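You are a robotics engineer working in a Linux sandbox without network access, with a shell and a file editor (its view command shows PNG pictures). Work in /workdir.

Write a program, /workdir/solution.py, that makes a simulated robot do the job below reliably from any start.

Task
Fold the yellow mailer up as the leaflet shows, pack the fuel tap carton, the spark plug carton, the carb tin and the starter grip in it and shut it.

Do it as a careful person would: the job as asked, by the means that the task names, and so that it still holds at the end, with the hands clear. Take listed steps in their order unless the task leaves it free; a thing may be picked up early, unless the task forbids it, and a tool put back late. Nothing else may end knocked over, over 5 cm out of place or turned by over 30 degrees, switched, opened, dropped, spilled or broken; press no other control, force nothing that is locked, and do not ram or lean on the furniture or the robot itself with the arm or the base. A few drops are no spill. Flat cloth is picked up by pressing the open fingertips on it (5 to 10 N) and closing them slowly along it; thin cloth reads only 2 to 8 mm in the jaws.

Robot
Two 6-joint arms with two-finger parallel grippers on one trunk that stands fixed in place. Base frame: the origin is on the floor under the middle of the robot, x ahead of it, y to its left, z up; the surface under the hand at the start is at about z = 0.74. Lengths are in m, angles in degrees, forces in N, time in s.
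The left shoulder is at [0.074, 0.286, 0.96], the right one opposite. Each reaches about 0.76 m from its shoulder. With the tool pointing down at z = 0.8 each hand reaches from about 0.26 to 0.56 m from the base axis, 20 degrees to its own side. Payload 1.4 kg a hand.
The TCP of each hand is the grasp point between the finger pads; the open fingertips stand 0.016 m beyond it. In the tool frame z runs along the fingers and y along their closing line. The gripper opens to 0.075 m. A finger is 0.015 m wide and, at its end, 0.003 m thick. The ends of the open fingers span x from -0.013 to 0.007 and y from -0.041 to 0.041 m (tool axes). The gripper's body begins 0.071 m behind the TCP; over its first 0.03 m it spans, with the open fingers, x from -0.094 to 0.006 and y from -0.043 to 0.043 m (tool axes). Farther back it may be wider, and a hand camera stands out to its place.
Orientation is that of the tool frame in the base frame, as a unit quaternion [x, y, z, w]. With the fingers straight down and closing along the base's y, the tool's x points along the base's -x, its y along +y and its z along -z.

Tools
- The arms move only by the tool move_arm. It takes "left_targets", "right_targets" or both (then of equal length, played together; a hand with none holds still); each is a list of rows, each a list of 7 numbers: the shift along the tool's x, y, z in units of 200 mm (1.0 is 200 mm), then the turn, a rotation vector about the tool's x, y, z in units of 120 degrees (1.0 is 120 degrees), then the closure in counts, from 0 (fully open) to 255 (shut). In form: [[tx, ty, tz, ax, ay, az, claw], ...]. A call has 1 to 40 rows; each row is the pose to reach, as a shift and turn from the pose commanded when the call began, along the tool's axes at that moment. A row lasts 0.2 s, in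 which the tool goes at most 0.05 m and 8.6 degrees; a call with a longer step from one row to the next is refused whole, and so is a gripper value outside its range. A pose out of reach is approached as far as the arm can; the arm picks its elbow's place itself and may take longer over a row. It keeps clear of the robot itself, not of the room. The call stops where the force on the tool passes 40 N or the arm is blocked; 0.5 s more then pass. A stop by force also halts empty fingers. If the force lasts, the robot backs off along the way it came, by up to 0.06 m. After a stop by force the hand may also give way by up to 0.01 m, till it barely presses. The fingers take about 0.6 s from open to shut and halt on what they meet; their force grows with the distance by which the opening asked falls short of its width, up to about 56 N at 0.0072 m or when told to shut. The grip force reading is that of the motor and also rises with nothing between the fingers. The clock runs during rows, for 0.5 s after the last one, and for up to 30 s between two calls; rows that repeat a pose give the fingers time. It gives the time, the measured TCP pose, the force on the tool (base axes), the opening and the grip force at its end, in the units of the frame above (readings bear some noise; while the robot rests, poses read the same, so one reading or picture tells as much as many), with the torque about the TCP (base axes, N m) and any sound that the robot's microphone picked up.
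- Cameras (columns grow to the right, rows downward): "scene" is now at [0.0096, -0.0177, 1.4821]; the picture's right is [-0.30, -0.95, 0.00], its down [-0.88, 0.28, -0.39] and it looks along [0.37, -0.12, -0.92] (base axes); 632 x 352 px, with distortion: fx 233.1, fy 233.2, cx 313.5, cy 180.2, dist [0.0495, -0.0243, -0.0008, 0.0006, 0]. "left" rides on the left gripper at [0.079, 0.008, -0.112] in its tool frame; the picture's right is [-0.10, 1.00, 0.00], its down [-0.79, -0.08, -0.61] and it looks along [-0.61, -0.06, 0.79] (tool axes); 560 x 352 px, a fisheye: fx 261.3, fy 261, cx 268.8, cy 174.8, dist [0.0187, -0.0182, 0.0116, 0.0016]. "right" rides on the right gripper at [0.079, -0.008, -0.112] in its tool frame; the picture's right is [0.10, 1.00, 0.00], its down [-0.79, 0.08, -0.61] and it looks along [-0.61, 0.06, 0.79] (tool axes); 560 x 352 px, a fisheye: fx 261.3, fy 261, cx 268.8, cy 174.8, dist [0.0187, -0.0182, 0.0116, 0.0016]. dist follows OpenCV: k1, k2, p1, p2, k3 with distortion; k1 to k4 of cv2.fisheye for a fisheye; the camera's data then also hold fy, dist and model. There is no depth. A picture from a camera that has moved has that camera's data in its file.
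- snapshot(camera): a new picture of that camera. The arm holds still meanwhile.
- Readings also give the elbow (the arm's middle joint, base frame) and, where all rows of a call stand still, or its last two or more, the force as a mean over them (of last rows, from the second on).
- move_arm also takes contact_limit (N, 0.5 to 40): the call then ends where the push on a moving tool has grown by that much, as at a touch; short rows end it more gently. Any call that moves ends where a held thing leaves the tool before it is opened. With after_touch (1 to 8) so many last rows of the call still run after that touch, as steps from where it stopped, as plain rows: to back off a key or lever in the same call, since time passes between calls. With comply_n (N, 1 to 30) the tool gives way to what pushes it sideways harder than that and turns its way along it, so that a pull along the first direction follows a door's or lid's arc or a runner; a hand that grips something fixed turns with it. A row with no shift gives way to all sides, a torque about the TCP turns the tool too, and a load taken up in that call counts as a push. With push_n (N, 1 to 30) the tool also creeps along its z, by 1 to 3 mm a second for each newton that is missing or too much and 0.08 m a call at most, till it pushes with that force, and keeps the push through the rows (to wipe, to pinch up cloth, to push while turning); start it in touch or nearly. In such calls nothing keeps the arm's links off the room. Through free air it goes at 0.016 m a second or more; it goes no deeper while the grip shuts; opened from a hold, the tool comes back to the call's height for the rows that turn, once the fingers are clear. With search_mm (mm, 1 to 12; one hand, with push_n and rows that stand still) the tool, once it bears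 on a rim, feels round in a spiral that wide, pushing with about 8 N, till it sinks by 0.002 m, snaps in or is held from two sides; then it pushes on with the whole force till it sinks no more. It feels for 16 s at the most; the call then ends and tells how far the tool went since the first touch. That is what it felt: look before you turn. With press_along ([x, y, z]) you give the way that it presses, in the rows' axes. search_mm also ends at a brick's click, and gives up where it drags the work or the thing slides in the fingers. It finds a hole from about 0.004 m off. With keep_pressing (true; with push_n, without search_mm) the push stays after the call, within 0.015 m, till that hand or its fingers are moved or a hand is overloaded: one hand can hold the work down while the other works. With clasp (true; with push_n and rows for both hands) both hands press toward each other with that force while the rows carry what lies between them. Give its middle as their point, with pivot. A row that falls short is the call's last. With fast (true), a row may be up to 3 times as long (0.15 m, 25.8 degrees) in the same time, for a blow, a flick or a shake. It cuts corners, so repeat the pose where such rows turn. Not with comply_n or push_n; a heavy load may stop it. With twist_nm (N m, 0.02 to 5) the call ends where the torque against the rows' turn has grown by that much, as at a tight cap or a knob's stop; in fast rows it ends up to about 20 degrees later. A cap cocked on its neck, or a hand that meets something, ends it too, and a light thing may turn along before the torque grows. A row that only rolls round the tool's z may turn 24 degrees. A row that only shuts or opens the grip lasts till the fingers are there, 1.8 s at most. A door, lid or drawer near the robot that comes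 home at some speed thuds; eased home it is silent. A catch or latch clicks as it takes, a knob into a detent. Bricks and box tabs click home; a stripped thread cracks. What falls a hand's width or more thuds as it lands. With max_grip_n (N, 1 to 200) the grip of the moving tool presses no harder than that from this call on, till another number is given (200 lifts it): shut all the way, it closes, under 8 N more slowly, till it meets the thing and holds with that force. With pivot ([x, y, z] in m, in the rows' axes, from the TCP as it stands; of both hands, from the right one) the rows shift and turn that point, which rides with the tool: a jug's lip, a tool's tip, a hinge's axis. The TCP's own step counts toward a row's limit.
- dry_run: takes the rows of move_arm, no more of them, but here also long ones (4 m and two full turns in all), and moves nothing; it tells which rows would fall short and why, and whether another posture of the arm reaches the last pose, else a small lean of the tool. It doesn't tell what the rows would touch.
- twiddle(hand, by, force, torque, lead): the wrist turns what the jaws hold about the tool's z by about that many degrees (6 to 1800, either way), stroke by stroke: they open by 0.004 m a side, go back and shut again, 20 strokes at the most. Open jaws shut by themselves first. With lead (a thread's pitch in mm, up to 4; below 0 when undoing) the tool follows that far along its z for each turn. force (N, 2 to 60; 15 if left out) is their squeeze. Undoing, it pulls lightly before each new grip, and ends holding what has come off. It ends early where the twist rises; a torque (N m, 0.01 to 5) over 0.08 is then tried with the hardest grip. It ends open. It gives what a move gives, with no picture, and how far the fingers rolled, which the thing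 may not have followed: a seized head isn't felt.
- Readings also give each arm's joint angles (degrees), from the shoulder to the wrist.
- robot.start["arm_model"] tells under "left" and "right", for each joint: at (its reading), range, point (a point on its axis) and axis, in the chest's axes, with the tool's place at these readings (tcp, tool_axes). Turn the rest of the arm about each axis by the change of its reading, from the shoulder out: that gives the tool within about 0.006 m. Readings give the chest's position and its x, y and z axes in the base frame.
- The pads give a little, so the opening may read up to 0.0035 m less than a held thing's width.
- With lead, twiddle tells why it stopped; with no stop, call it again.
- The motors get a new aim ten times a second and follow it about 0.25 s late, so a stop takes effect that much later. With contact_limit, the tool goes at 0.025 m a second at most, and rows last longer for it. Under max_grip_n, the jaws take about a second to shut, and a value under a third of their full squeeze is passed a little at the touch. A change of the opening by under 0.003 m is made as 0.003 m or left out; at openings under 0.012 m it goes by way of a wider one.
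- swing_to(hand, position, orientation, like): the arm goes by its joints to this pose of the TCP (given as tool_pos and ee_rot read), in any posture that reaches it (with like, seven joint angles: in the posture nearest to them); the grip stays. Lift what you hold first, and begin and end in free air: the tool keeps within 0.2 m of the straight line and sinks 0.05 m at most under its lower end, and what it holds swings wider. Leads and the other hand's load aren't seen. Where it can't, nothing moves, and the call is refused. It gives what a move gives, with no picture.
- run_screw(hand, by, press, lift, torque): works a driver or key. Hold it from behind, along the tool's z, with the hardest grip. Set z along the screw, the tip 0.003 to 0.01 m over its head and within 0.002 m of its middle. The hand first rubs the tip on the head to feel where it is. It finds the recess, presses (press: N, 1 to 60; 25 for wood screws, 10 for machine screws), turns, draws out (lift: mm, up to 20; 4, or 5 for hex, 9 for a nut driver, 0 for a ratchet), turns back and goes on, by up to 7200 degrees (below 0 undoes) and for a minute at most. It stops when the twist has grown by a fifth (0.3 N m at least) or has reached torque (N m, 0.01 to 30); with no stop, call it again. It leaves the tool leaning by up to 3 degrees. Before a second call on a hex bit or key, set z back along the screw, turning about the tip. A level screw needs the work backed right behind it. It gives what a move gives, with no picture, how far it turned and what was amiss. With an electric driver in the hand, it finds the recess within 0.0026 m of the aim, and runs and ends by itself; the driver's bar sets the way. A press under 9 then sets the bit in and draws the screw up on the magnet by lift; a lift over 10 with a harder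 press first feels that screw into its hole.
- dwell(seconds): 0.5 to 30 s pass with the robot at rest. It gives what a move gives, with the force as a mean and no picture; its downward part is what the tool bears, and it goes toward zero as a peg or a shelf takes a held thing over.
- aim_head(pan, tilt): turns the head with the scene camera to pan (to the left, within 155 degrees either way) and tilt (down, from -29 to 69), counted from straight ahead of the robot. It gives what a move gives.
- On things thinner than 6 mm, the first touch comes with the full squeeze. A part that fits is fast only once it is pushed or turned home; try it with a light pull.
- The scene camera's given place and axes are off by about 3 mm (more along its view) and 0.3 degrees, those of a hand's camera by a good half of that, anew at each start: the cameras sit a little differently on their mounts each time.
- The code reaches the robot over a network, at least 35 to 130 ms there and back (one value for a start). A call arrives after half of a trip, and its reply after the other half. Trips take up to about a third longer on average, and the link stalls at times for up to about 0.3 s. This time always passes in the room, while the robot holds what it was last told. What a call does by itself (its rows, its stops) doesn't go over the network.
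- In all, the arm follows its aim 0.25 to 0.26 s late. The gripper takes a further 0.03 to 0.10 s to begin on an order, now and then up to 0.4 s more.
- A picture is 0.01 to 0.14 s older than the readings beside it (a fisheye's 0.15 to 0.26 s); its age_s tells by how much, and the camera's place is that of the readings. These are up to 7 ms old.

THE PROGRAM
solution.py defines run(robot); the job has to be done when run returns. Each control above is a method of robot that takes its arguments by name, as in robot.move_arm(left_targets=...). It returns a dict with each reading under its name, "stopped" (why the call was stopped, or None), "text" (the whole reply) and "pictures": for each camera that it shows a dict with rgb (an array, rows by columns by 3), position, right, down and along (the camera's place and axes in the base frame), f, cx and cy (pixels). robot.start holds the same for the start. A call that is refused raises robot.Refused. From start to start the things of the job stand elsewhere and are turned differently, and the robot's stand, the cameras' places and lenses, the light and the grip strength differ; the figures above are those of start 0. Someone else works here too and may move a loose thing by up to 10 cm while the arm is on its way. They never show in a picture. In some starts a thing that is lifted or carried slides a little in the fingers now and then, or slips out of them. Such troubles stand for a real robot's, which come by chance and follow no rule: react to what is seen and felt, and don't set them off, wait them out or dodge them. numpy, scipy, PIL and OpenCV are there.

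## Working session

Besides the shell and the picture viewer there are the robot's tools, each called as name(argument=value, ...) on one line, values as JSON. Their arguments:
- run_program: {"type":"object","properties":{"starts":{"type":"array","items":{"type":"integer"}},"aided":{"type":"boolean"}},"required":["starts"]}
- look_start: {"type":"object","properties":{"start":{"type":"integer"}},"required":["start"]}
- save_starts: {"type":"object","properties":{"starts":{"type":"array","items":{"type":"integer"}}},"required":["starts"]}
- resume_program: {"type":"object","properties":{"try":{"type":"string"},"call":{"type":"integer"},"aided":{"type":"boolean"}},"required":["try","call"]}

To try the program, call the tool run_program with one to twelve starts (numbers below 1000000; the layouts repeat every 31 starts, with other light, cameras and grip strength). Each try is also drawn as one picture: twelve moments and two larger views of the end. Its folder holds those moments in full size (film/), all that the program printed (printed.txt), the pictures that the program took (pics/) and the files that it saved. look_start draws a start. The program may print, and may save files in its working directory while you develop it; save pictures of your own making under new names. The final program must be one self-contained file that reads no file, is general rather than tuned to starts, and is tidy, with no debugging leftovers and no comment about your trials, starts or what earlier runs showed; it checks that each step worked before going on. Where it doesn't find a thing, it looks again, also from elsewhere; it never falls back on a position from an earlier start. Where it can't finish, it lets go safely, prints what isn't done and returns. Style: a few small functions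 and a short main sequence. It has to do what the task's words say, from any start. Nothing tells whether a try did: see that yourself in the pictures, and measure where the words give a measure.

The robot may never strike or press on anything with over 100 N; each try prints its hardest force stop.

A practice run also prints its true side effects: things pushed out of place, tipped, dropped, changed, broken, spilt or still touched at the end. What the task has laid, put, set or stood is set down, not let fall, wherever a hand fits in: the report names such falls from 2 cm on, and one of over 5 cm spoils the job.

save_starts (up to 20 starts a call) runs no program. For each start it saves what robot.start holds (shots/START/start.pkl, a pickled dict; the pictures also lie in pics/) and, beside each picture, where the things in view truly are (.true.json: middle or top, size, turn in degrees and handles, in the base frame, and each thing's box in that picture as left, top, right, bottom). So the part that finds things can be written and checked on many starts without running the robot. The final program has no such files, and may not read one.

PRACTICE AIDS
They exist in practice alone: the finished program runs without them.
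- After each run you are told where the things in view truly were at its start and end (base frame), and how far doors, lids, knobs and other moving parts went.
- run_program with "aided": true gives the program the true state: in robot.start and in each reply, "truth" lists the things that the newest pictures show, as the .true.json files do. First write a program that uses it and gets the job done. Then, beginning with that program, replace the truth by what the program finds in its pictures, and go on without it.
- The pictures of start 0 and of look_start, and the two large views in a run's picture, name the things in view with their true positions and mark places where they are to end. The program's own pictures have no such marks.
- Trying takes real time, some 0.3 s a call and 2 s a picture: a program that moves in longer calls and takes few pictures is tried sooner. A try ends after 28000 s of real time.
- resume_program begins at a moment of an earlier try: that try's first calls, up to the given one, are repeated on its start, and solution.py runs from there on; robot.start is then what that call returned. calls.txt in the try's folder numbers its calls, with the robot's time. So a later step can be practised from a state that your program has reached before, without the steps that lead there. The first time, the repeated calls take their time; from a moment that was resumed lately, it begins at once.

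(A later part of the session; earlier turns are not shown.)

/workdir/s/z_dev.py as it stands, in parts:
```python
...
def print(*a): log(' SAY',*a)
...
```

View /workdir/runs/087_start1022/pics/487_right.png

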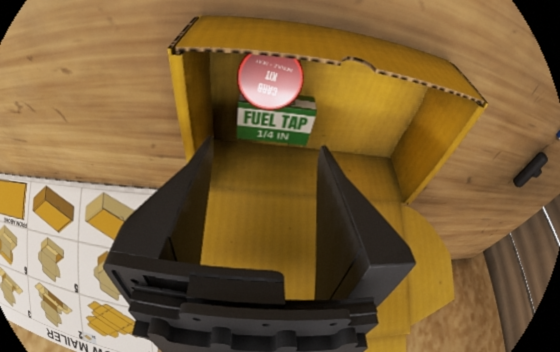

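```bash
cd /workdir && cat s/g_flat.py
```

```text
# ---- The flat blank, its front and back walls ----

TOUR = [tip(330, -160, 120), tip(310, -210, 100, 0, 12, 50), tip(370, -190, 100, 0, 0, 58), tip(370, -210, 140, 55, 15, 22),
        tip(370, -220, 110, 90, 28, -5), tip(420, -230, 160, 90, 18, -25), tip(330, -200, 110, 90, 0, 5),
        tip(390, -230, 130, 40, 28, 10), tip(340, -150, 120, -20, 15, 25)]


def table_edge(view):
    """How near to the robot the table is plainly seen."""
    strip = grid(270, 0, 260, 500, 3)
    light = np.median(top_view(view, [view.red * view.warm], strip)[0], axis=1)
    return strip[light < light[-10:].mean() - 0.4, 0, 0].max(initial=180)


def survey(rig):
    """Looks at the flat blank from many postures, which calibrates the arms, and finds the items and the leaflet."""
    rig.eye = Tracker(rig.arms.values())
    rig.travel(BOTH, ASIDE, base=TABLE)
    rig.call('aim_head', pan=0, tilt=62)
    rig.eye.find(rig.pictures('scene')['scene'])
    views = []
    for point in [ASIDE] + TOUR:
        rig.travel(BOTH, point, base=TABLE)
        pictures = rig.pictures('scene', 'left', 'right')
        rig.eye.calibrate(pictures)
        rig.confirm(pictures)
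        views.append(pictures)
    rig.box, rig.edge = rig.eye.box, min(table_edge(views[0]['scene']), rig.eye.mailer()[0][:, 0].min() + 40)
    bare = np.any([top_view(each['scene'], [each['scene'].warm], GRID)[0] > 0.5 for each in views], axis=0)
    blobs, _ = ndimage.label(~bare & (GRID[..., 0] > 480))
    rig.room = 3 * ndimage.distance_transform_edt(bare | ~np.isin(blobs, np.setdiff1d(blobs[-1], 0)))
    for item in ITEMS:
        fit, rig.places[item] = spot(item, [view for each in views for view in each.values()], GRID)
        if fit < 0.1:
            search(rig, item)


def clear_table(rig):
    """Moves aside each item that lies where the folding needs room."""
    for item in sorted(ITEMS, key=lambda item: -abs(rig.places[item][1, 3])):
        if in_the_way(rig, item):
            put_aside(rig, item)
    finish(rig, {})


def between(a, b, share):
    """A place of the mailer on the way from one to another."""
    middle = shift(90)
    return nudge(a @ middle, share * gap(a @ middle, b @ middle)) @ inv(middle)


def drag(rig, goal, spots, **tilt):
    """Presses a fingertip of each hand on the card at these spots of the mailer and slides it to the goal."""
    def point(side, share, z, push=0, pull=0):
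        x, y, _ = apply(between(rig.box, goal, share), spots[side])
        way = unit(apply(goal, spots[side]) - apply(rig.box, spots[side])) * [1, -side, 0]
        return tip(x, -side * y, z, force=push * (pull * way - EZ), **tilt)

    rig.move({side: [point(side, 0, 60)] for side in BOTH}, 30, TABLE, straight=False)
    rig.move({side: [point(side, 0, 12), point(side, 0, 3), point(side, 0, 3, 8.5)] for side in BOTH}, 5, TABLE)
    rig.move({side: [point(side, share, 3, 8.5, 0.45) for share in np.linspace(0, 1, 5)] for side in BOTH}, 6, TABLE)
    rig.move({side: [point(side, 1, 3, 4), point(side, 1, 3), point(side, 1, 60)] for side in BOTH}, 6, TABLE)
    rig.box = goal


def awkwardness(rig, goal):
    """How badly the flat blank would lie there for raising the back wall, and how near it would come to the leaflet."""
    yaw = place_of(goal)[2]
    rims = np.vstack(RIMS)[::3]
    gaps = [rig.clearance(apply(between(rig.box, goal, share), rims)).min() for share in np.linspace(0, 1, 5)]
    ahead = apply(goal, (-82, 20, 0))[0] - max(262, rig.edge + 30)
    return (abs(ahead) / (4 if ahead < 0 else 15) + abs(apply(goal, (90, 0, 0))[1]) / 50 + abs(yaw) / 6
            + max(0, 20 - gaps[-1]) / 2 + max(0, min(15, gaps[0]) - min(gaps)) / 2)


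def better_places(rig):
    """Clearly better places for the flat blank that one drag can reach, the best first."""
    now = place_of(rig.box)[2]
    yaws = {np.clip(yaw, now - most, now + most) for yaw in (0, 8, 16) for most in (20, 35)}
    goals = [on_table(x, y, yaw) @ shift(-90) for x in range(405, 496, 10) for y in range(0, 121, 20) for yaw in yaws]
    costs = np.array([awkwardness(rig, goal) for goal in goals])
    return [goals[i] for i in np.argsort(costs)[:(costs < awkwardness(rig, rig.box) - 2).sum()]]


FLAPS = np.array([(x, side * y, 0) for x, y in ((-98, 40), (-98, 132), (0, 200), (0, 135), (98, 132), (205, 122), (286, 40)) for side in BOTH])


def drag_spot(rig, side, goal):
    """The flap farthest to a hand's side on which it can go along to the goal, if there is one."""
    x, y, _ = apply(between(rig.box, goal, 0.5), FLAPS).T
    for flap in FLAPS[np.argsort(abs(x - 370) - side * y)[:5]]:
        ends = [apply(at, flap) for at in (rig.box, goal)]
        if all(end[0] > rig.edge + 20 and fits(rig, side, tip(end[0], -side * end[1], 3, pitch=5, lean=10), TABLE) for end in ends):
            return flap


def square_up(rig):
    """Slides and turns the flat blank until its lid points away from the robot."""
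    for _ in range(7):
        for goal in better_places(rig)[:30]:
            spots = {side: drag_spot(rig, side, goal) for side in BOTH}
            if all(at is not None for at in spots.values()):
                drag(rig, goal, spots, pitch=5, lean=10)
                finish(rig, {})
                break
        else:
            return


def hold_down(rig, x, y, force, **tilt):
    """Presses the right hand's fingertips on the card: at this spot, or as much farther out as the robot's body asks."""
    def point(out, z, push=0):
        return tip(x + out, y, z, force=-push * EZ, **tilt)

    out = next((out for out in (0, 6, 12, 18) if rig.can_go(RIGHT, point(out, 70), point(out - 3, 2, force), base=rig.box)), 0)
    rig.travel(RIGHT, point(out, 70))
    rig.go(RIGHT, point(out, 12), point(out, 2), point(out, 2, force), pace=5)


def moment(angle, rest=0):
    """The torque (N mm) that holds the front or back wall at this angle, when it would spring back to rest."""
    def fresh(angle):
        return 210 * np.interp(angle, (0, 20, 55, 180), (0, 1.4, 2.1, 2.4))

    return fresh(angle) if rest < 1 else np.clip(fresh(rest / 0.6) * (angle - rest) / (rest / 0.6 - rest), 0, fresh(angle))


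def finish(rig, expected):
    """Takes the hands away from the mailer and looks at it."""
    rig.park()
    rig.look(expected)


def bend_ear(rig):
    """Curls up the left back ear by its edge, so that a finger can get under the blank."""
    def edge(y, z, force=(0, 0, 0)):
        return tip(92, y, z, lean=15, opening=30, finger=-1, force=force)

    def bent(angle):
        cos, sin, lifting = np.cos(np.radians(angle)), np.sin(np.radians(angle)), min(1, angle / 15)
        return edge(-104.9 - 60 * cos, 1.5 + 60 * sin, (0, 4.5 * cos + lifting * sin, lifting * cos - 4.5 * sin))

    hold_down(rig, 50, 45, 16, lean=28, pitch=18, yaw=-20)
    rig.travel(LEFT, edge(-178, 40))
    rig.go(LEFT, edge(-178, 10))
    rig.go(LEFT, edge(-176, 1, (0, 0, -4)), edge(-176, 1, (0, 4, -4)), edge(-161, 1, (0, 4, -4)), edge(-165, 1, (0, 4.5, -2)),
           *map(bent, (10, 20, 30, 42)), pace=3)
    rig.wait(2)
    rig.go(LEFT, moved(bent(42)), edge(-190, 45))
    rig.lift(RIGHT)
    finish(rig, {('back ear', LEFT): 14})
    if rig.angles['back ear', LEFT] < 5:
        raise Trouble('the ear has not curled up')


def wedge(x, y, z, force=(0, 0, 0), opening=55):
    """One finger laid low, to go under the card."""
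    return tip(x, y, z, pitch=12, lean=55, opening=opening, finger=-1, force=force)


def start_front(rig):
    """Creases the front wall: holds it down and lifts the rest of the blank."""
    def lifting(angle, share=1):
        pose = turn(-EY, angle, (-66.5, 0, 1.5))
        return wedge(*apply(pose, (112, -112, 2)), pose[:3, 2] * share * (moment(angle) / 178 + 0.6))

    def holding(angle, force):
        return tip(*apply(panel_poses({'front': angle})['front'], (-82, 20, 2 + angle / 12)), 90, 10, -8, force=-force * EZ)

    hold_down(rig, -82, 20, 18, yaw=90, pitch=10, lean=-8)
    rig.travel(LEFT, wedge(112, -180, 40))
    rig.go(LEFT, wedge(112, -180, 12))
    rig.go(LEFT, wedge(112, -175, 3), wedge(112, -114, 3), pace=4)
    rig.go(LEFT, *map(lifting, range(10, 71, 10)))
    rig.wait(12)
    rig.move({LEFT: [lifting(55, 0.6), lifting(40, 0.3), lifting(28, 0.2), lifting(14, 0.2), lifting(0, 0)],
              RIGHT: [holding(0, 12), holding(0, 5), holding(10, 5), holding(22, 5), holding(34, 5)]})
    rig.go(LEFT, wedge(112, -180, 5), wedge(112, -195, 40))
    rig.lift(RIGHT)
    finish(rig, {'front': 33, ('back ear', LEFT): 17})


def start_back(rig):
    """Creases the back wall from underneath."""
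    def under(angle, y=-95, rest=0, push=2, opening=55):
        pose = panel_poses({'back': angle})['back']
        return wedge(*apply(pose, (118, y, 1)), pose[:3, :3] @ (0, push, moment(angle, rest) / 51.5), opening)

    hold_down(rig, 50, 45, 16, lean=28, pitch=18, yaw=-20)
    rig.travel(LEFT, wedge(118, -182, 40))
    rig.go(LEFT, wedge(118, -182, 12))
    rig.go(LEFT, wedge(118, -178, 4), wedge(118, -130, 3), wedge(118, -105, 4, (0, 2, 0)), wedge(118, -95, 5, (0, 4, 0)),
           *map(under, (15, 30, 45, 62)), pace=4)
    rig.wait(2)
    rig.go(LEFT, under(30, -100, 30, 0, 68), under(22, -185, 30, 0, 75), moved(under(22, -200, opening=75), z=30), pace=6)
    rig.lift(RIGHT)
    finish(rig, {'back': 30, 'lid': 0, ('back ear', LEFT): 17})


def behind_lid(angle, radius, y, rest, pull=0, lean=62, pitch=-9):
    """The fingertips behind the lid, pushing it and the back wall to this angle."""
    torque = moment(angle, rest)
    at = apply(panel_poses({'back': angle, 'lid': torque * (1 - 63 / radius) / 15})['lid'], (66.5 + radius, y, -4))
    out = unit((at - (66.5, 0, 0)) * (1, 0, 1))
    return tip(*at, pitch=pitch, lean=lean, force=np.cross(out, EY) * torque / radius - out * pull)


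def raise_back(rig):
    """Pushes the back wall past upright by the lid."""
    rest = rig.angles['back']
    hold_down(rig, -18, 25, 18, yaw=90, lean=-24, pitch=22)
    rig.travel(LEFT, behind_lid(rest - 10, 110, -185, rest))
    rig.go(LEFT, behind_lid(rest - 10, 110, -122, rest), behind_lid(rest, 110, -115, rest))
    for angle, radius, y, pull in ((35, 110, -104, 0), (50, 108, -95, 1), (65, 100, -85, 2.5), (80, 95, -75, 3),
                                   (95, 90, -70, 3), (108, 88, -70, 2)):
        if angle > rest:
            rig.go(LEFT, behind_lid(angle, radius, y, rest, pull))
    rig.follow(LEFT, *[rig.aim(LEFT)] * 2)
    rig.wait(10)
    rig.go(LEFT, behind_lid(92, 90, -70, 64), behind_lid(76, 95, -80, 64), behind_lid(54, 110, -95, 64), behind_lid(50, 110, -190, 64))
    rig.lift(RIGHT, 70)
    finish(rig, {'back': 62, 'lid': 2})


def overbend_back(rig):
    """Bends the back wall far enough over that it springs back to upright."""
    now, rest = rig.angles['back'], max(58, rig.angles['back'])
    rig.travel(RIGHT, tip(0, -210, 120, lean=22))
    hold_down(rig, 20, -183, 20, lean=22)
    rig.travel(LEFT, behind_lid(now - 12, 125, -195, rest, 0, 66, -8))
    rig.go(LEFT, behind_lid(now - 10, 135, -70, rest, 0, 66, -8), behind_lid(rest, 135, -65, rest, 0, 66, -8))
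    for angle, radius, y, pull, lean in ((80, 135, -60, 0.5, 66), (92, 125, -50, 1.5, 66), (104, 112, -40, 2.5, 62), (116, 100, -30, 3.5, 56),
                                         (128, 90, -15, 4, 45), (138, 82, -5, 3.5, 38), (146, 78, 0, 2, 33)):
        if angle > rest:
            rig.go(LEFT, behind_lid(angle, radius, y, rest, pull, lean, -8), pace=6)
    rig.wait(30)
    rig.go(LEFT, *[behind_lid(angle, radius, y, 90, 0, lean, -8) for angle, radius, y, lean in (
        (135, 86, -5, 40), (120, 100, -25, 54), (105, 115, -40, 62), (90, 130, -65, 66), (75, 130, -90, 66), (70, 130, -190, 66))])
    rig.lift(RIGHT, 60)
    finish(rig, {'back': 86, 'lid': 2})


def work_place(rig):
    """Where the mailer is to stand for the rest of the job: straight ahead, or as far to the left as the leaflet asks."""
    places = [on_table(418, y) for y in range(0, 71, 10)]
    return next((at for at in places if rig.clearance(apply(at, [(140, -200, 0), (140, -100, 0)])).min() > 45), places[-1])


def off(rig, goal):
    """Whether the mailer stands noticeably off this place."""
    miss = place_of(inv(goal) @ rig.box)
    return abs(miss[0]) > 10 or abs(miss[1]) > 15 or abs(miss[2]) > 4


def slide_to(rig, goal):
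    """Slides the mailer by its two flat side walls."""
    for _ in range(3):
        if off(rig, goal):
            rig.travel(BOTH, tip(-20, -230, 110, lean=15))
            drag(rig, goal, {side: (0, side * 195, 0) for side in BOTH}, lean=15)
            rig.travel(BOTH, tip(-30, -220, 130, lean=25))
            finish(rig, {})


def slide_to_work_place(rig):
    if not rig.holder:
        slide_to(rig, work_place(rig))


def draw_near(rig):
    """Slides the mailer towards the robot, so that a hand can get behind the lid."""
    x, y, yaw = place_of(rig.box)
    slide_to(rig, on_table(max(318, rig.edge + 45), y, yaw))
```

```bash
cd /workdir && cat s/h_walls.py; cat s/z_dev.py; cat m.py mk.sh fin.sh
```

```text
# ---- The ears and the side walls ----

def on_front(angle, opening=0, lean=None, above=0, press=0):
    """The jaws round the front wall at this angle."""
    at = apply(panel_poses({'front': angle})['front'], (-100.5, -70, 3))
    return tip(*at + above * EZ, 90, 28, angle - 90 if lean is None else lean, opening, -1, -press * EZ)


def let_go_of_front(rig):
    side, rig.holder = rig.holder, None
    if side:
        loose = moved(rig.aim(side), opening=36)
        rig.go(side, loose, loose)
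        rig.go(side, moved(loose, 0, -10, 55), pace=10)
        rig.park(side)


def hold_front(rig, side):
    """Pinches the front wall, stands it upright and holds the mailer down by it."""
    if rig.holder == side:
        return
    if rig.holder:
        point = tip(-67.5, -70, 35, yaw=90, pitch=28, opening=36)
        rig.travel(side, moved(point, -15, -60, 90), moved(point, 0, -10, 55))
        rig.go(side, point, moved(point, opening=0), moved(point, opening=0), max_grip_n=200)
        rig.move({side: [on_front(93, press=10)], -side: [moved(rig.aim(-side), opening=36)]}, 4)
        let_go_of_front(rig)
    else:
        angle = rig.angles['front']
        lean, opening, end = max(angle - 90, -25), np.interp(angle, (30, 60), (32, 40)), max(angle, 65)
        point = on_front(angle, opening, lean, 4)
        rig.travel(side, moved(point, -25, -60, 90), moved(point, -20, 0, 42))
        rig.go(side, point, pace=5)
        rig.go(side, on_front(angle, opening / 2 + 3, lean, 3), on_front((angle + end) / 2, opening / 3, lean, press=2),
               *[on_front(end, 0, lean, press=4)] * 2, pace=4, max_grip_n=200)
        rig.go(side, on_front(93, press=10), pace=4)
    rig.holder = side
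    if rig.arms[side].width < 1.5:
        raise Trouble('the front wall is not in the jaws')
    rig.look()


def on_ear(rig, name, angle, x, rest=0, **hand):
    """The fingertips on the outside of an ear at this angle."""
    pose = panel_poses({'front': 90, 'back': rig.angles['back'], (name, RIGHT): angle})[name, RIGHT]
    return tip(*apply(pose, (x, -150.9, -3)), force=pose[:3, 2] * np.clip((angle - rest) / 25, 0, 2), **hand)


def fold_back_ear(rig, side):
    """Pushes a back ear round until it springs back to square."""
    def push(angle, rest=0):
        return on_ear(rig, 'back ear', angle, 103, rest,
                      pitch=np.interp(angle, (0, 60, 90), (15, 36, 52)), lean=np.interp(angle, (60, 120), (56, 0)))

    hold_front(rig, -side)
    rig.travel(side, moved(push(-30), -40, -80, 50), moved(push(-30), 0, -60, 20))
    rig.go(side, push(-30), *map(push, range(-10, 156, 15)))
    rig.wait(15)
    rig.go(side, *[push(angle, 100) for angle in range(135, 50, -20)], pace=10)
    rig.go(side, moved(push(55), -40, -50, 60), pace=15)
    rig.park(side)
    rig.look({('back ear', side): 90, 'back': rig.angles['back'] - 4})


def fold_front_ear(rig, side):
    """Pushes a front ear round and squeezes it against its wall, so that it springs back to square."""
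    def push(angle, opening=72, rest=0):
        return on_ear(rig, 'front ear', angle, -97, rest, yaw=90, pitch=40, opening=opening, finger=-1)

    hold_front(rig, -side)
    rig.travel(side, moved(push(-25), 0, -30, 80))
    rig.go(side, push(-25), *map(push, range(0, 121, 15)), push(140, 50), push(160, 24))
    rig.wait(10)
    rig.go(side, push(140, 50, 100), *[push(angle, rest=100) for angle in range(115, 50, -20)], pace=10)
    rig.go(side, moved(push(55), 0, -40, 70), pace=15)
    rig.park(side)
    rig.look({('front ear', side): 90})


def chain(side, outer, top, inner):
    """The angles of a side wall's three creases."""
    return {('outer', side): outer, ('top', side): top, ('inner', side): inner}


def on_chain(outer, top, inner, push=0, opening=0, lean=55, radius=37, depth=3):
    """A fingertip behind a side wall's end. With no opening given, the other finger stays outside the outer wall."""
    pose = panel_poses(chain(RIGHT, outer, top, inner))['inner', RIGHT]
    at, force = apply(pose, (-8, -178.1 - radius, -depth)), pose[:3, 2] * push
    if opening is None:
        opening, force = (at[1] + 110) / np.cos(np.radians(lean)), (0, 2.5, -push)
    return tip(*at, pitch=25, lean=lean, opening=opening, finger=1, force=force)


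def raise_chain(rig, side, lifted, lowered):
    """Gets under a flat side wall while the other hand lifts the mailer, swings it upright and lets it spring back."""
    def under(y, z=3):
        return tip(-35, y, z, pitch=15, lean=55)

    rig.travel(side, under(-270, 70))
    rig.go(-side, lifted, pace=4)
    rig.go(side, under(-262, 8), under(-258), under(-224), pace=5)
    rig.move({side: [on_chain(16, 0, 0, 0.5), on_chain(22, 3, 3, 1.5)], -side: lowered}, 5)
    rig.look(chain(side, 22, 3, 3))
    if rig.angles['outer', side] < 10:
        raise Trouble('the finger is not under the side wall')
    rig.go(side, *[on_chain(angle, bend, bend, push)
                   for angle, bend, push in ((30, 7, 2), (45, 9, 2.4), (60, 10, 2.7), (75, 10, 3), (90, 11, 3.2))])
    rig.go(side, on_chain(70, 6, 6, 1), on_chain(50, 4, 4), on_chain(36, 4, 4), moved(on_chain(36, 4, 4), 0, -30, 60), pace=10)
    rig.park(side)


def on_wall(opening=0, z=28, press=0, roll=0):
    """The jaws round a rolled side wall."""
    point = tip(-8, -105, z, pitch=25, opening=opening, force=-press * EZ)
    return point._replace(pose=turn(EX, roll, (0, -110, 0)) @ point.pose)


def roll_chain(rig, side):
    """Stands a raised side wall upright, then rolls it over the ears and down between the jaws."""
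    def lean_front(angle):
        if rig.holder:
            rig.go(rig.holder, on_front(angle, press=10), pace=4)

    rig.travel(side, moved(on_chain(32, 4, 4), 0, -40, 40))
    rig.go(side, on_chain(32, 4, 4), on_chain(48, 5, 5, 0.5), on_chain(62, 8, 8, 1.5, 70), on_chain(75, 10, 10, 2.5, 70))
    lead = rig.follow(side, on_chain(90, 12, 12, 3.3, 70), on_chain(90, 30, 15, 4, 70, 47), on_chain(90, 45, 15, 4, 70, 39), gain=0.7)
    lean_front(86)
    lead = rig.follow(side, on_chain(90, 60, 15, 4, 64, 30, 39), on_chain(90, 75, 15, 3.5, None, 20, 42),
                      on_chain(90, 88, 15, 3.5, None, 17, 44), gain=0.7, lead=lead)
    lean_front(90)
    rig.follow(side, *[on_chain(90, 88, inner, push, None, lean, 44, 1)
                       for inner, push, lean in ((22, 4, 16), (34, 5, 12), (47, 6, 8), (62, 7, 4), (77, 8, 0))], gain=0.7, lead=lead)


def seat_wall(rig, side):
    """Squeezes a rolled wall flat, then strokes it downwards until both of its tabs have clicked into their slots."""
    before = rig.clicks
    for grip, lean in ((10, -7), (12, -10), (15, -12), (20, -7)):
        rig.go(side, tip(-8, -104, 20, 0, 25, -4, 22, force=-2 * EZ), *[tip(-8, -106, 21, 0, 25, lean, 0)] * 2, pace=3, max_grip_n=45)
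        if rig.arms[side].width < 16:
            rig.go(side, on_wall(0, 22), on_wall(0, 22), max_grip_n=grip)
            rig.go(side, on_wall(0, 20, 1.4 * grip), on_wall(0, 14, 1.4 * grip), on_wall(0, 16), pace=4)
        if rig.clicks >= before + 2:
            break
        rig.go(side, on_wall(24, 20))
    if rig.arms[side].width > 28:
        raise Trouble('the side wall has jammed')
    rig.go(side, on_wall(30, 16), on_wall(30, 100))


def inspect_wall(rig, side):
    """A wall that stays upright once it is let go has latched, and fixes the creases that it encloses."""
    finish(rig, {**chain(side, 90, 82, 97), 'front': 89, 'back': 90})
    if rig.angles['outer', side] > 80:
        rig.known.update({**chain(side, 90, 82, 97), ('front ear', side): 90, ('back ear', side): 90, 'front': 89, 'back': 90})
        rig.look()


def raise_right_wall(rig):
    hold_front(rig, LEFT)
    held = rig.aim(LEFT)
    raise_chain(rig, RIGHT, moved(held, z=28), [moved(held, z=5), held])
    rig.look({**chain(RIGHT, 48, 5, 5), 'back': rig.angles['back'] - 5})


def nudge_back(rig):
    """Brings the back wall upright again by a touch on the lid's wing."""
    def touch(x, y=-135):
        return tip(x, y, 122, yaw=45, lean=42, pitch=42)

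    rig.travel(RIGHT, touch(110, -230), touch(128, -185))
    rig.go(RIGHT, touch(128), touch(95), touch(74), pace=5)
    rig.wait(3)
    rig.go(RIGHT, touch(95), touch(100, -190), pace=6)


def roll_right_wall(rig):
    hold_front(rig, LEFT)
    nudge_back(rig)
    roll_chain(rig, RIGHT)
    seat_wall(rig, RIGHT)
    let_go_of_front(rig)
    inspect_wall(rig, RIGHT)


def hold_wall(rig, side):
    rig.travel(side, on_wall(30, 100))
    rig.go(side, on_wall(30), on_wall(), on_wall(press=6), max_grip_n=20)


def let_go_of_wall(rig, side):
    rig.go(side, on_wall(), on_wall(30), on_wall(30, 100))


def lean_lid_back(rig):
    """Bends the lid back a little, so that its wing is clear of the left wall."""
    def push(angle, force=0):
        return tip(*apply(panel_poses({'back': 90, 'lid': angle})['lid'], (215, -40, 4)), yaw=25, pitch=45,
                   force=(force, 0, force * np.sin(np.radians(angle))))

    hold_wall(rig, RIGHT)
    rig.travel(LEFT, push(20))
    rig.go(LEFT, push(0), push(-15, 2), push(-36, 3.5))
    rig.wait(2)
    rig.go(LEFT, push(-15), push(10), pace=10)
    let_go_of_wall(rig, RIGHT)
    finish(rig, {'lid': -8})


def raise_left_wall(rig):
    hold_wall(rig, RIGHT)
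    raise_chain(rig, LEFT, on_wall(roll=6), [on_wall(roll=1), on_wall(press=8)])
    let_go_of_wall(rig, RIGHT)
    finish(rig, chain(LEFT, 48, 5, 5))


def roll_left_wall(rig):
    hold_wall(rig, RIGHT)
    roll_chain(rig, LEFT)
    seat_wall(rig, LEFT)
    let_go_of_wall(rig, RIGHT)
    inspect_wall(rig, LEFT)


def carry_to_work_place(rig):
    """Moves the made-up mailer by its two side walls."""
    if not off(rig, work_place(rig) @ shift(-5)):
        return
    rig.travel(BOTH, on_wall(30, 100))
    rig.go(BOTH, on_wall(30), on_wall(), on_wall(), on_wall(z=31), max_grip_n=20)
    rig.box = work_place(rig) @ shift(-5)
    rig.go(BOTH, on_wall(z=31), on_wall(press=2), pace=5)
    let_go_of_wall(rig, BOTH)
    finish(rig, {})


import pickle,glob,os,time
_LOG=open('log.txt','w')
def log(*a): _LOG.write(' '.join(map(str,a))+'\n'); _LOG.flush()
np.set_printoptions(precision=1,suppress=True,linewidth=200)
TN={'front wall':'front','back wall':'back','lid':'lid','tuck flap':'tuck'}
for _n,_s in SIDE.items():
    for _a,_b in (('front ear','front ear'),('back ear','back ear'),('outer wall','outer'),('wall top','top'),('inner wall','inner'),('lid wing','wing')): TN[_n+' '+_a]=(_b,_s)
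def sh(n): return n if isinstance(n,str) else 'LR'[n[1]<0]+{'front ear':'Fe','back ear':'Be'}.get(n[0],n[0][0])
def I(v): return '['+' '.join(str(int(round(x))) for x in v)+']'
class Count:
    def __init__(s,r,n=0): s.r=r; s.n=n; s.start=r.start; s.Refused=r.Refused; s.t=0; s.truth={}; s.keep=[]
    def __getattr__(s,k):
        def f(**kw):
            s.n+=1
            try: r=getattr(s.r,k)(**kw)
            except s.Refused as e: log('   REFUSED',k,str(e)[:150]); raise
            if k=='swing_to': log('  . swing',s.n,round(r['time']-s.t,1),r['stopped'] or '')
            s.t=r.get('time',s.t); s.last=r
            if k=='snapshot':
                for t in r.get('truth',()): s.truth[t['name']]=t
            for l in r.get('text','').split('\n'):
                if any(w in l for w in ('click','thud','crack','out of reach','as far as','left the tool')): log('   TEXT',s.n,l[-110:])
            return r
        return f
def true_state(truth):
    T={t['name'][14:]:t for t in truth if t['name'].startswith('yellow mailer')}
    ang={TN[n]:t['now'] for n,t in T.items() if n in TN}
    def incl(n):
        a=np.array(T[n]['axis']); a*=np.sign(a[2]) or 1; r=np.degrees(np.arctan2(a[2],np.hypot(*a[:2])*np.sign(a[0]))); return 0 if r>178 else r
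    if '' in T and T['']['tilt']<3:
        for n in T:
            if 'back ear' in n and 'back' not in ang: ang['back']=incl(n)
            if 'front ear' in n and 'front' not in ang: ang['front']=180-incl(n) if incl(n)>1 else 0
        for n in T:
            if 'wing' in n and 'back' in ang and 'lid' not in ang: ang['lid']=incl(n)-ang['back']
    box=None
    if '' in T: t=T['']; box=on_table(1000*t['centre'][0],1000*t['centre'][1],t['yaw']+90)
    return box,ang,T
PICS=[]; FROM=''
class DevRig(Rig):
    gauge=None; said={}; verbose=True
    def move(s,ways,pace=8,base=None,straight=True,**kw):
        try: Rig.move(s,ways,pace,base,straight,**kw)
        except Trouble as e:
            log('STOP',s.robot.n,str(e)[:300],*[(I(s.where(k)),round(s.arms[k].width,1)) for k in ways]); raise
        if straight and s.verbose:
            for side,w in ways.items():
                a=s.arms[side]; T=s.place(side,w[-1],base).pose; m=[1,-side,1]
                log('  .',s.robot.n,'LR'[side<0],I(w[-1].pose[:3,3]),'e',I((a.tips(a.q)-T)[:3,3]@s.box[:3,:3]*m),'w',round(a.width))
    def play(s,rows,**kw):
        near=np.array([999.,999,999])
        for row in rows[::2]+rows[-1:]:
            O=[a.outline(a.nominal(row.get(k,a.aim)[0]),row.get(k,a.aim)[2]) for k,a in s.arms.items()]; B=np.vstack(O)
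            near=np.minimum(near,(apart(*O),off_stand(B),999 if s.room is None else (s.clearance(B)-B[:,3]).min()))
        if near.min()<8: log('   near',s.robot.n,I(near))
        return Rig.play(s,rows,**kw)
    def pictures(s,*cams):
        s.robot.truth={}; V=Rig.pictures(s,*cams); s.V=V; return V
    def look(s,expected=(),**k):
        before=(s.eye.state.copy(),s.box)
        try: Rig.look(s,expected,**k)
        finally: s.report(expected,before)
    def confirm(s,V):
        m=s.eye.misfit(V)
        if s.room is None and m>0.04: log(f' survey mis{m:.2f}')
        Rig.confirm(s,V)
    def report(s,expected=(),before=None):
        box,ang,T=true_state(s.robot.truth.values()); o=''
        if box is not None:
            if s.gauge is None: s.gauge=s.box@inv(box); log('gauge',place_of(s.box)-place_of(box))
            o='err'+I(place_of(inv(s.gauge@box)@s.box))+(f" tilt{T['']['tilt']}" if T['']['tilt']>1 else '')
        w=[f"{sh(n)}={a:.0f}"+(f"/{ang[n]:.0f}" if n in ang else '') for n,a in s.angles.items() if n in dict(expected) or abs(a-ang.get(n,a))>5 or abs(s.said.get(n,0)-ang.get(n,a))>3]
        s.said={n:ang.get(n,a) for n,a in s.angles.items()}
        log(f' look{len(PICS)} c{s.robot.n}',I(place_of(s.box)),o,f'mis{s.eye.misfit(s.V):.2f}',*w)
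        PICS.append(dict(pics={n:pack_pic(v.picture) for n,v in s.V.items()},poses={n:v.pose for n,v in s.V.items()},truth=list(s.robot.truth.values()),q={k:a.q for k,a in s.arms.items()},before=before,expected=dict(expected),state=s.eye.state.copy()))
    def peek(s,*cams):
        s.pictures(*cams); box,ang,T=true_state(s.robot.truth.values())
        log(' peek c%d'%s.robot.n,'' if box is None else 'box'+I(place_of(inv(s.box)@s.gauge@box))+f" tilt{T['']['tilt']}",*[f'{sh(n)}={a:.0f}' for n,a in ang.items() if abs(a-s.said.get(n,0))>1.2]); s.said.update(ang)
def pack_pic(p): return {**p,'rgb':cv2.imencode('.png',p['rgb'])[1]}
_spot=spot
def spot(item,views,points):
    f,p=_spot(item,views,points); t=RIG.robot.truth.get(item.name); o=''
    if t and p is not None:
        e=place_of(inv((RIG.gauge if RIG.gauge is not None else np.eye(4))@on_table(1000*t['centre'][0],1000*t['centre'][1],t['yaw']))@p); e[2]=(e[2]+90)%180-90; o='err'+I(e)
    log(' spot',RIG.robot.n,item.name[:5],f'{f:.2f}','' if p is None else I(place_of(p)),o); return f,p
_cg=choose_grasp
def choose_grasp(rig,item):
    r=_cg(rig,item)
    if r[1][1:]!=(15,0) or r[1][0]%180 and item is not TIN: log(' grasp',r)
    return r
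def dump(rig):
    d={k:v for k,v in rig.__dict__.items() if k not in('robot','arms','V','eye','places')}
    return pickle.loads(pickle.dumps(dict(t=rig.robot.t,n=rig.robot.n,rig=d,places={i.name:p for i,p in rig.places.items()},state=rig.eye.state,cov=rig.eye.cov,arms={k:a.__dict__ for k,a in rig.arms.items()})))
def load(S,cls):
    rig=cls.__new__(cls); rig.__dict__.update(S['rig']); rig.arms={}
    if 'known' not in S['rig']: rig.known={**chain(1,90,82,97),**chain(-1,90,82,97),'front':89,'back':90,**{(e,k):90 for e in ('front ear','back ear') for k in BOTH}} if S['stage']>13 else {}
    if 'worked' not in S['rig']:
        rig.worked={n for n,a in rig.angles.items() if a>10}; rig.load=None
        if S['stage']>13: S['stage']+=1
    for k,d in S['arms'].items(): rig.arms[k]=a=Arm.__new__(Arm); a.__dict__.update(d)
    rig.eye=Tracker(rig.arms.values()); rig.eye.state[:]=S['state']; rig.eye.cov=S['cov']; rig.places={i:S['places'][i.name] for i in ITEMS if i.name in S['places']}
    return rig
def dev_run(robot,stages):
    global RIG
    if 'arm_model' in robot.start and robot.start['time']<0.01: rig=DevRig(Count(robot)); first=0
    else:
        S=min([s for f in sorted(glob.glob('/workdir/runs/%s*/st.pkl'%FROM))[::-1] for s in pickle.load(open(f,'rb'))],key=lambda s:abs(s['t']-robot.start['time'])); log('resume dt',S['t']-robot.start['time'])
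        rig=load(S,DevRig); rig.robot=Count(robot,S['n']); first=S['stage']
    RIG=rig; states=[]
    try:
        for i,(goal,check,actions) in list(enumerate(stages))[first:]:
            def chk(rig):
                ok=check(rig)
                if not ok: log(' CHECK FAILED')
                return ok
            if not carry_out(rig,chk,actions): raise Trouble(goal)
            rig.wait()
            log(f'== {i} {goal} c{rig.robot.n} t{rig.robot.t:.0f}')
            states.append(dict(dump(rig),stage=i+1))
    except Trouble as e: log('TROUBLE',e); rig.robot.snapshot(camera='scene')
    except Exception:
        import traceback; log('TROUBLE CRASH'); log(traceback.format_exc()[-700:])
    finally:
        pickle.dump(states,open('st.pkl','wb')); pickle.dump(PICS,open('pics.pkl','wb'))
def print(*a): log(' SAY',*a)
_survey=survey
def survey2(rig): _survey(rig); rig.report(); log('edge',round(rig.edge),'work',I(place_of(work_place(rig))))
STEPS[0]=step('survey',STEPS[0][1],survey2)
def run(robot): dev_run(robot,STEPS)
cat s/[a-y]_*.py s/z_dev.py m.py > solution.py; python3 -m py_compile solution.py
cat /workdir/s/[a-y]_*.py > /workdir/solution.py; python3 -c "import sys; sys.path.insert(0,'/workdir'); import solution" && wc -l /workdir/solution.py
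```

```bash
cd /workdir && ls runs | tail -35 | tr '\n' ' '; ls runs/087_start1022; ls runs/087_start1022/pics | head -5; ls runs/087_start1022/pics | wc -l; cat runs/087_start1022/pics/487_right.json | head -50; ls shots | tr '\n' ' '; cat inside.py leaf.py
```

```text
082_start2 083_start2 084_start0 084_start10 084_start11 084_start14 084_start16 084_start17 084_start18 084_start19 084_start2 084_start20 084_start4 084_start6 085_start52 085_start53 085_start54 085_start55 085_start56 085_start57 085_start58 085_start59 085_start60 085_start61 086_start54 087_start1001 087_start1004 087_start1007 087_start1010 087_start1013 087_start1016 087_start1019 087_start1022 087_start1025 087_start1028 calls.txt
film
film.png
pics
printed.txt
solution.py
000_left.json
000_left.png
000_right.json
000_right.png
000_scene.json
318
{"position": [0.2796, 0.0172, 0.947], "right": [-0.0638, 0.9974, -0.0335], "down": [0.6313, 0.0663, 0.7727], "along": [0.7729, 0.0281, -0.6338], "f": 261.3, "cx": 268.8, "cy": 174.8, "fy": 261.0, "dist": [0.0187, -0.0182, 0.0116, 0.0016], "model": "fisheye", "age_s": 0.24}0 1 10 11 12 13 14 15 16 17 18 19 2 20 21 22 23 24 25 26 27 28 29 3 30 4 5 6 7 8 9 "inside.py RUN: for each try, the box before shutting and at the end, from the scene camera"
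import glob,sys,json,cv2,numpy as np
tiles=[]
for d in sorted(glob.glob(f'runs/{sys.argv[1]}*')):
    F=sorted(glob.glob(d+'/pics/*_scene.png'),key=lambda f:int(f.split('/')[-1].split('_')[0]))
    col=[]
    for f in (F[-2],F[-1]):
        im=cv2.imread(f)[110:250,235:385]; col.append(cv2.resize(im,None,fx=1.7,fy=1.7,interpolation=cv2.INTER_CUBIC))
    t=np.vstack(col); cv2.putText(t,d.split('start')[1],(4,18),0,0.6,(255,255,255),2); tiles.append(t)
n=(len(tiles)+1)//2
tiles+=[0*tiles[0]]*(2*n-len(tiles))
cv2.imwrite('v/a.png',np.vstack([np.hstack(tiles[:n]),np.hstack(tiles[n:])]))
import pickle,glob,sys,numpy as np
for d in sorted(sum([glob.glob(f'runs/{a}*') for a in sys.argv[1:]],[])):
    P=pickle.load(open(d+'/pics.pkl','rb')); L=[]
    for p in P:
        for t in p['truth']:
            if 'leaflet' in t['name']:
                v=(*np.round(np.array(t['centre'])*1000).astype(int).tolist(),t['yaw'],t.get('tilt'))
                if v not in L: L.append(v)
    print(d[5:],L)
```

```bash
cd /workdir && python3 - <<'E'
import cv2,numpy as np
im=cv2.imread('runs/087_start1022/pics/487_right.png')[...,::-1]
r,g,b=np.log(cv2.GaussianBlur(im.astype(np.float32),(0,0),0.7)+4).transpose(2,0,1)
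np.set_printoptions(precision=2,suppress=True,linewidth=200)
print(im[82,238:304:4].T)
print((r-g)[82,238:304:4]); print((r-2*g+b)[82,238:304:4]); print((g-b)[82,238:304:4])
for n,(y,x) in dict(wood=(60,80),yellow=(130,360),white=(215,65),black=(250,180),green=(135,260)).items(): print(n,im[y,x],(r-g)[y,x],(r-2*g+b)[y,x])
E
```

```text
[[162 207 205 207 209 206 206 210 211 211 214 215 215 214 214 221 164]
 [ 68 151 153 151 151 151 151 148 148 152 151 153 153 150 148 142  66]
 [ 55 151 153 152 151 150 151 147 147 152 151 154 153 150 148 141  43]]
[0.78 0.32 0.29 0.31 0.32 0.3  0.29 0.34 0.34 0.31 0.34 0.33 0.33 0.35 0.36 0.44 0.8 ]
[0.57 0.32 0.29 0.31 0.32 0.29 0.29 0.33 0.34 0.31 0.35 0.34 0.33 0.35 0.36 0.44 0.42]
[ 0.21  0.   -0.   -0.   -0.    0.    0.    0.    0.    0.   -0.   -0.   -0.   -0.   -0.    0.01  0.38]
wood [182 146  95] 0.21533966 -0.19980955
yellow [161 120  38] 0.28343487 -0.7872987
white [127  92  33] 0.2906003 -0.576648
black [33 24  6] 0.3005817 -0.71647286
green [145 155 126] -0.09174585 -0.3256731
```

```bash
cd /workdir && cat > pink.py <<'E'
import glob,cv2,numpy as np,sys
from multiprocessing import Pool
from scipy import ndimage
def one(f):
    im=cv2.imread(f)[...,::-1]
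    r,g,b=np.log(cv2.GaussianBlur(im.astype(np.float32),(0,0),0.7)+4).transpose(2,0,1)
    old=r-g>0.8
    new=(r>4.6)&(r-g>0.15)&(r-2*g+b>0.14)&~old
    n=cv2.morphologyEx(np.uint8(new),cv2.MORPH_OPEN,np.ones((3,3)))
    ys,xs=np.nonzero(n)
    return f,int(n.sum()),int(old.sum()),(int(np.median(xs)),int(np.median(ys))) if len(xs) else None
if __name__=='__main__':
    F=sum([glob.glob(p) for p in ('runs/08[457]*/pics/*.png','shots/*/pics/*.png')],[])
    R=Pool(4).map(one,F,50)
    R.sort(key=lambda r:-r[1])
    print(len(R),np.percentile([r[1] for r in R],[50,75,90,99]))
    seen={}; tiles=[]
    for f,n,o,c in R:
        k=f.split('/')[1]
        if seen.get(k,0)>=2 or c is None: continue
        seen[k]=seen.get(k,0)+1
        im=cv2.copyMakeBorder(cv2.imread(f),60,60,60,60,0)[c[1]:c[1]+120,c[0]:c[0]+120].copy()
        cv2.putText(im,f'{n}/{o}',(2,12),0,0.4,(255,255,255),1); tiles.append(im)
        if len(tiles)==48: break
    tiles+=[0*tiles[0]]*(48-len(tiles))
    cv2.imwrite('v/a.png',np.vstack([np.hstack(tiles[i:i+8]) for i in range(0,48,8)]))
E
nproc; time python3 pink.py
```

```text
2
4712 [ 18.  59. 110. 266.]
real	0m25.047s
user	0m43.826s
sys	0m3.914s
```

View /workdir/v/a.png

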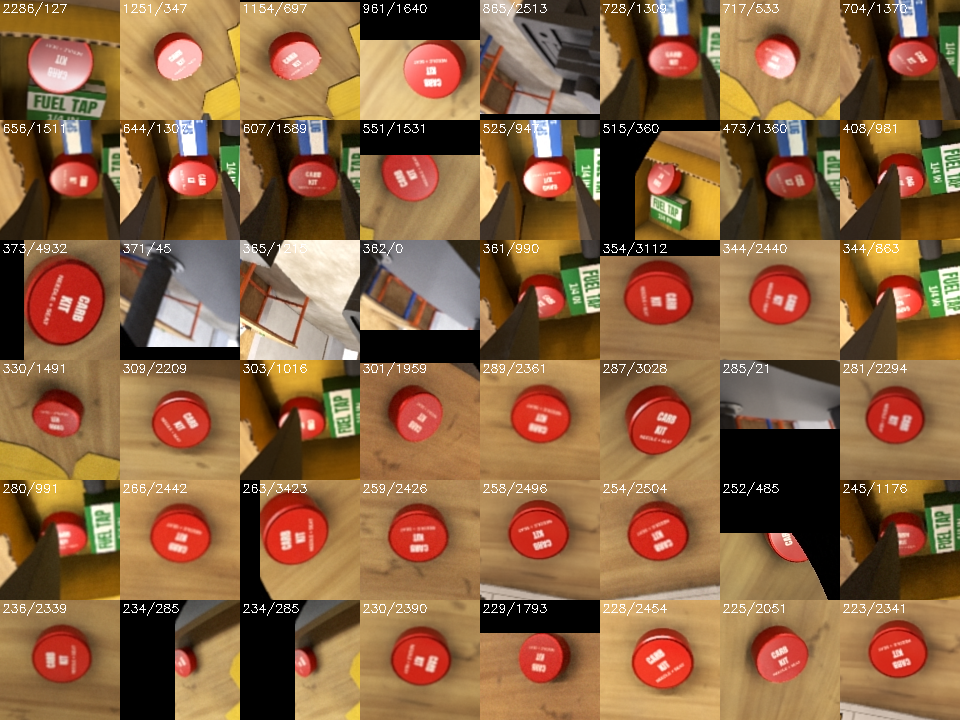

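```bash
cd /workdir && python3 - <<'E'
import glob,re
for d in sorted(glob.glob('runs/08[45]*')):
    step=0; out={}; w=''
    for l in open(d+'/log.txt'):
        if l.startswith('=='): step=int(l.split()[1])+1
        if l.startswith('edge'): w=l.strip()
        m=re.match(r'\s+near (\d+) \[(.*)\]',l)
        if m:
            v=list(map(int,m[2].split()))
            if v[2]<8: out[step]=min(out.get(step,99),v[2])
    print(d[5:],w,out)
E
python3 leaf.py 084 085 | cut -c1-170; cat dry.py | head -60
```

```text
084_start0 edge 159 work [418 40 0] {8: -9, 11: -26}
084_start10 edge 227 work [418 0 0] {}
084_start11 edge 230 work [418 0 0] {}
084_start14 edge 194 work [418 0 0] {}
084_start16 edge 197 work [418 0 0] {}
084_start17 edge 205 work [418 10 0] {8: -26, 11: -28, 19: -17}
084_start18 edge 230 work [418 0 0] {}
084_start19 edge 224 work [418 0 0] {}
084_start2 edge 194 work [418 0 0] {}
084_start20 edge 224 work [418 0 0] {}
084_start4 edge 197 work [418 50 0] {8: 4, 11: -23}
084_start6 edge 194 work [418 0 0] {11: 5}
085_start52 edge 230 work [418 0 0] {}
085_start53 edge 197 work [418 0 0] {}
085_start54 edge 227 work [418 0 0] {}
085_start55 edge 175 work [418 30 0] {8: -14, 11: -26}
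085_start56 edge 221 work [418 70 0] {8: 5, 11: -23}
085_start57 edge 138 work [418 0 0] {8: 0, 11: -26}
085_start58 edge 209 work [418 0 0] {11: -12}
085_start59 edge 227 work [418 0 0] {}
085_start60 edge 222 work [418 0 0] {}
085_start61 edge 197 work [418 70 0] {11: -2}
084_start0 [(649, -421, 873, -93.0, 0)]
084_start10 [(769, -359, 873, -92.0, 0)]
084_start11 [(756, -360, 873, -82.0, 0)]
084_start14 [(716, -354, 873, -89.0, 0)]
084_start16 [(640, -513, 873, -92.0, 0)]
084_start17 [(671, -429, 873, -88.0, 0)]
084_start18 [(754, -343, 873, -101.0, 0)]
084_start19 [(767, -318, 873, -106.0, 0)]
084_start2 [(693, -466, 873, -100.0, 0)]
084_start20 []
084_start4 [(643, -416, 873, -94.0, 0)]
084_start6 [(704, -315, 873, -97.0, 0)]
085_start52 []
085_start53 [(745, -420, 873, -81.0, 0)]
085_start54 []
085_start55 [(623, -444, 873, -98.0, 0)]
085_start56 [(644, -356, 873, -102.0, 0)]
085_start57 [(688, -456, 873, -83.0, 0)]
085_start58 [(709, -247, 873, -106.0, 0)]
085_start59 [(799, -334, 873, -96.0, 0)]
085_start60 [(749, -444, 873, -92.0, 0)]
085_start61 [(688, -320, 873, -87.0, 0)]
"dry.py RUN STATE_STAGE FROM TO [v] [code=..]: plays the stages without the robot and prints clearances"
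import sys,pickle,glob,os
os.makedirs('/tmp/dry',exist_ok=True)
src=''.join(open(f).read() for f in sorted(glob.glob('s/*.py'))+['m.py'])
chk=open('chk.py').read(); chk=chk[chk.index('def hand'):chk.index('st=pickle')]
SS=[(d.split('/')[1],[s for s in pickle.load(open(d,'rb')) if s['stage']==int(sys.argv[2])]) for d in sorted(glob.glob(f'runs/{sys.argv[1]}*/st.pkl'))]
os.chdir('/tmp/dry'); exec(src+chk); del print
V='v' in sys.argv
class Fake:
    n=0
    def __getattr__(s,k): return lambda **kw:{}
class Dry(Rig):
    robot=Fake()
    def wait(s,*a): pass
    def look(s,e=(),**k): s.angles.update(dict(e))
    def peek(s,*a): pass
    def play(s,rows,**kw):
        worst={}; near=np.array([999.,999,999,999])
        for i,row in enumerate(rows):
            if i%2 and i<len(rows)-1: continue
            O=[a.outline(a.actual(row.get(k,a.aim)[0]),row.get(k,a.aim)[2]) for k,a in s.arms.items()]; B=np.vstack(O)
            near=np.minimum(near,(apart(*O),off_stand(B),(s.clearance(B)-B[:,3]).min(),min(np.abs(row[k][0][:,None]-s.arms[k].range).min() for k in row)))
            for side,(q,f,op) in row.items() if V else ():
                P,kind=hand(op,6); P=apply(inv(s.box)@s.arms[side].actual(q)[0],P)
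                B=s.arms[side].outline(s.arms[side].actual(q),op)[32:]; C=apply(inv(s.box),B[:,:3])
                for n,pose in panel_poses(s.angles).items():
                    d=pdist(apply(inv(pose),P),PANELS[n][3]); d2=(pdist(apply(inv(pose),C),PANELS[n][3])-B[:,3]).min()
                    v=(d.min(),kind[d.argmin()][0]) if d.min()<d2 else (d2,'w')
                    key='LR'[side<0]+':'+sh(n)
                    if v[0]<worst.get(key,(99,))[0]: worst[key]=(*v,i)
        for side,aim in rows[-1].items(): s.arms[side].set_aim(aim); s.arms[side].q=aim[0]; s.arms[side].width=max(aim[2],20)
        s.near=np.minimum(s.near,near)
        w=[f'{k}={v[0]:.0f}{v[1]}@{v[2]}' for k,v in sorted(worst.items(),key=lambda t:t[1][0]) if v[0]<(5 if v[1]=='f' else 12)]
        if V and (w or near.min()<8): print(' ',*['LR'[k<0]+I(s.where(k)) for k in rows[-1]],len(rows),f'near{I(near)}' if near.min()<8 else '',*w)
def holds(*a): return True
def sight(rig,side,item): return rig.places[item]
for name,S in SS:
    if not S: continue
    rig=load(S[0],Dry); print('####',name,I(place_of(rig.box)))
    for a in sys.argv[5:]:
        if '=' in a: exec(a)
    for i,(goal,_,acts) in list(enumerate(STEPS))[int(sys.argv[3]):int(sys.argv[4])]:
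        rig.near=np.full(4,999.)
        if V: print('==',i,goal)
        try: [f(rig,*a) for f,*a in acts]
        except Trouble as e: print(' ',i,goal,'TROUBLE',e); rig.holder=None; rig.park()
        if (rig.near<(15,15,15,4)).any(): print(' ',i,goal,'arms,stand,leaflet,limit',I(rig.near))
```

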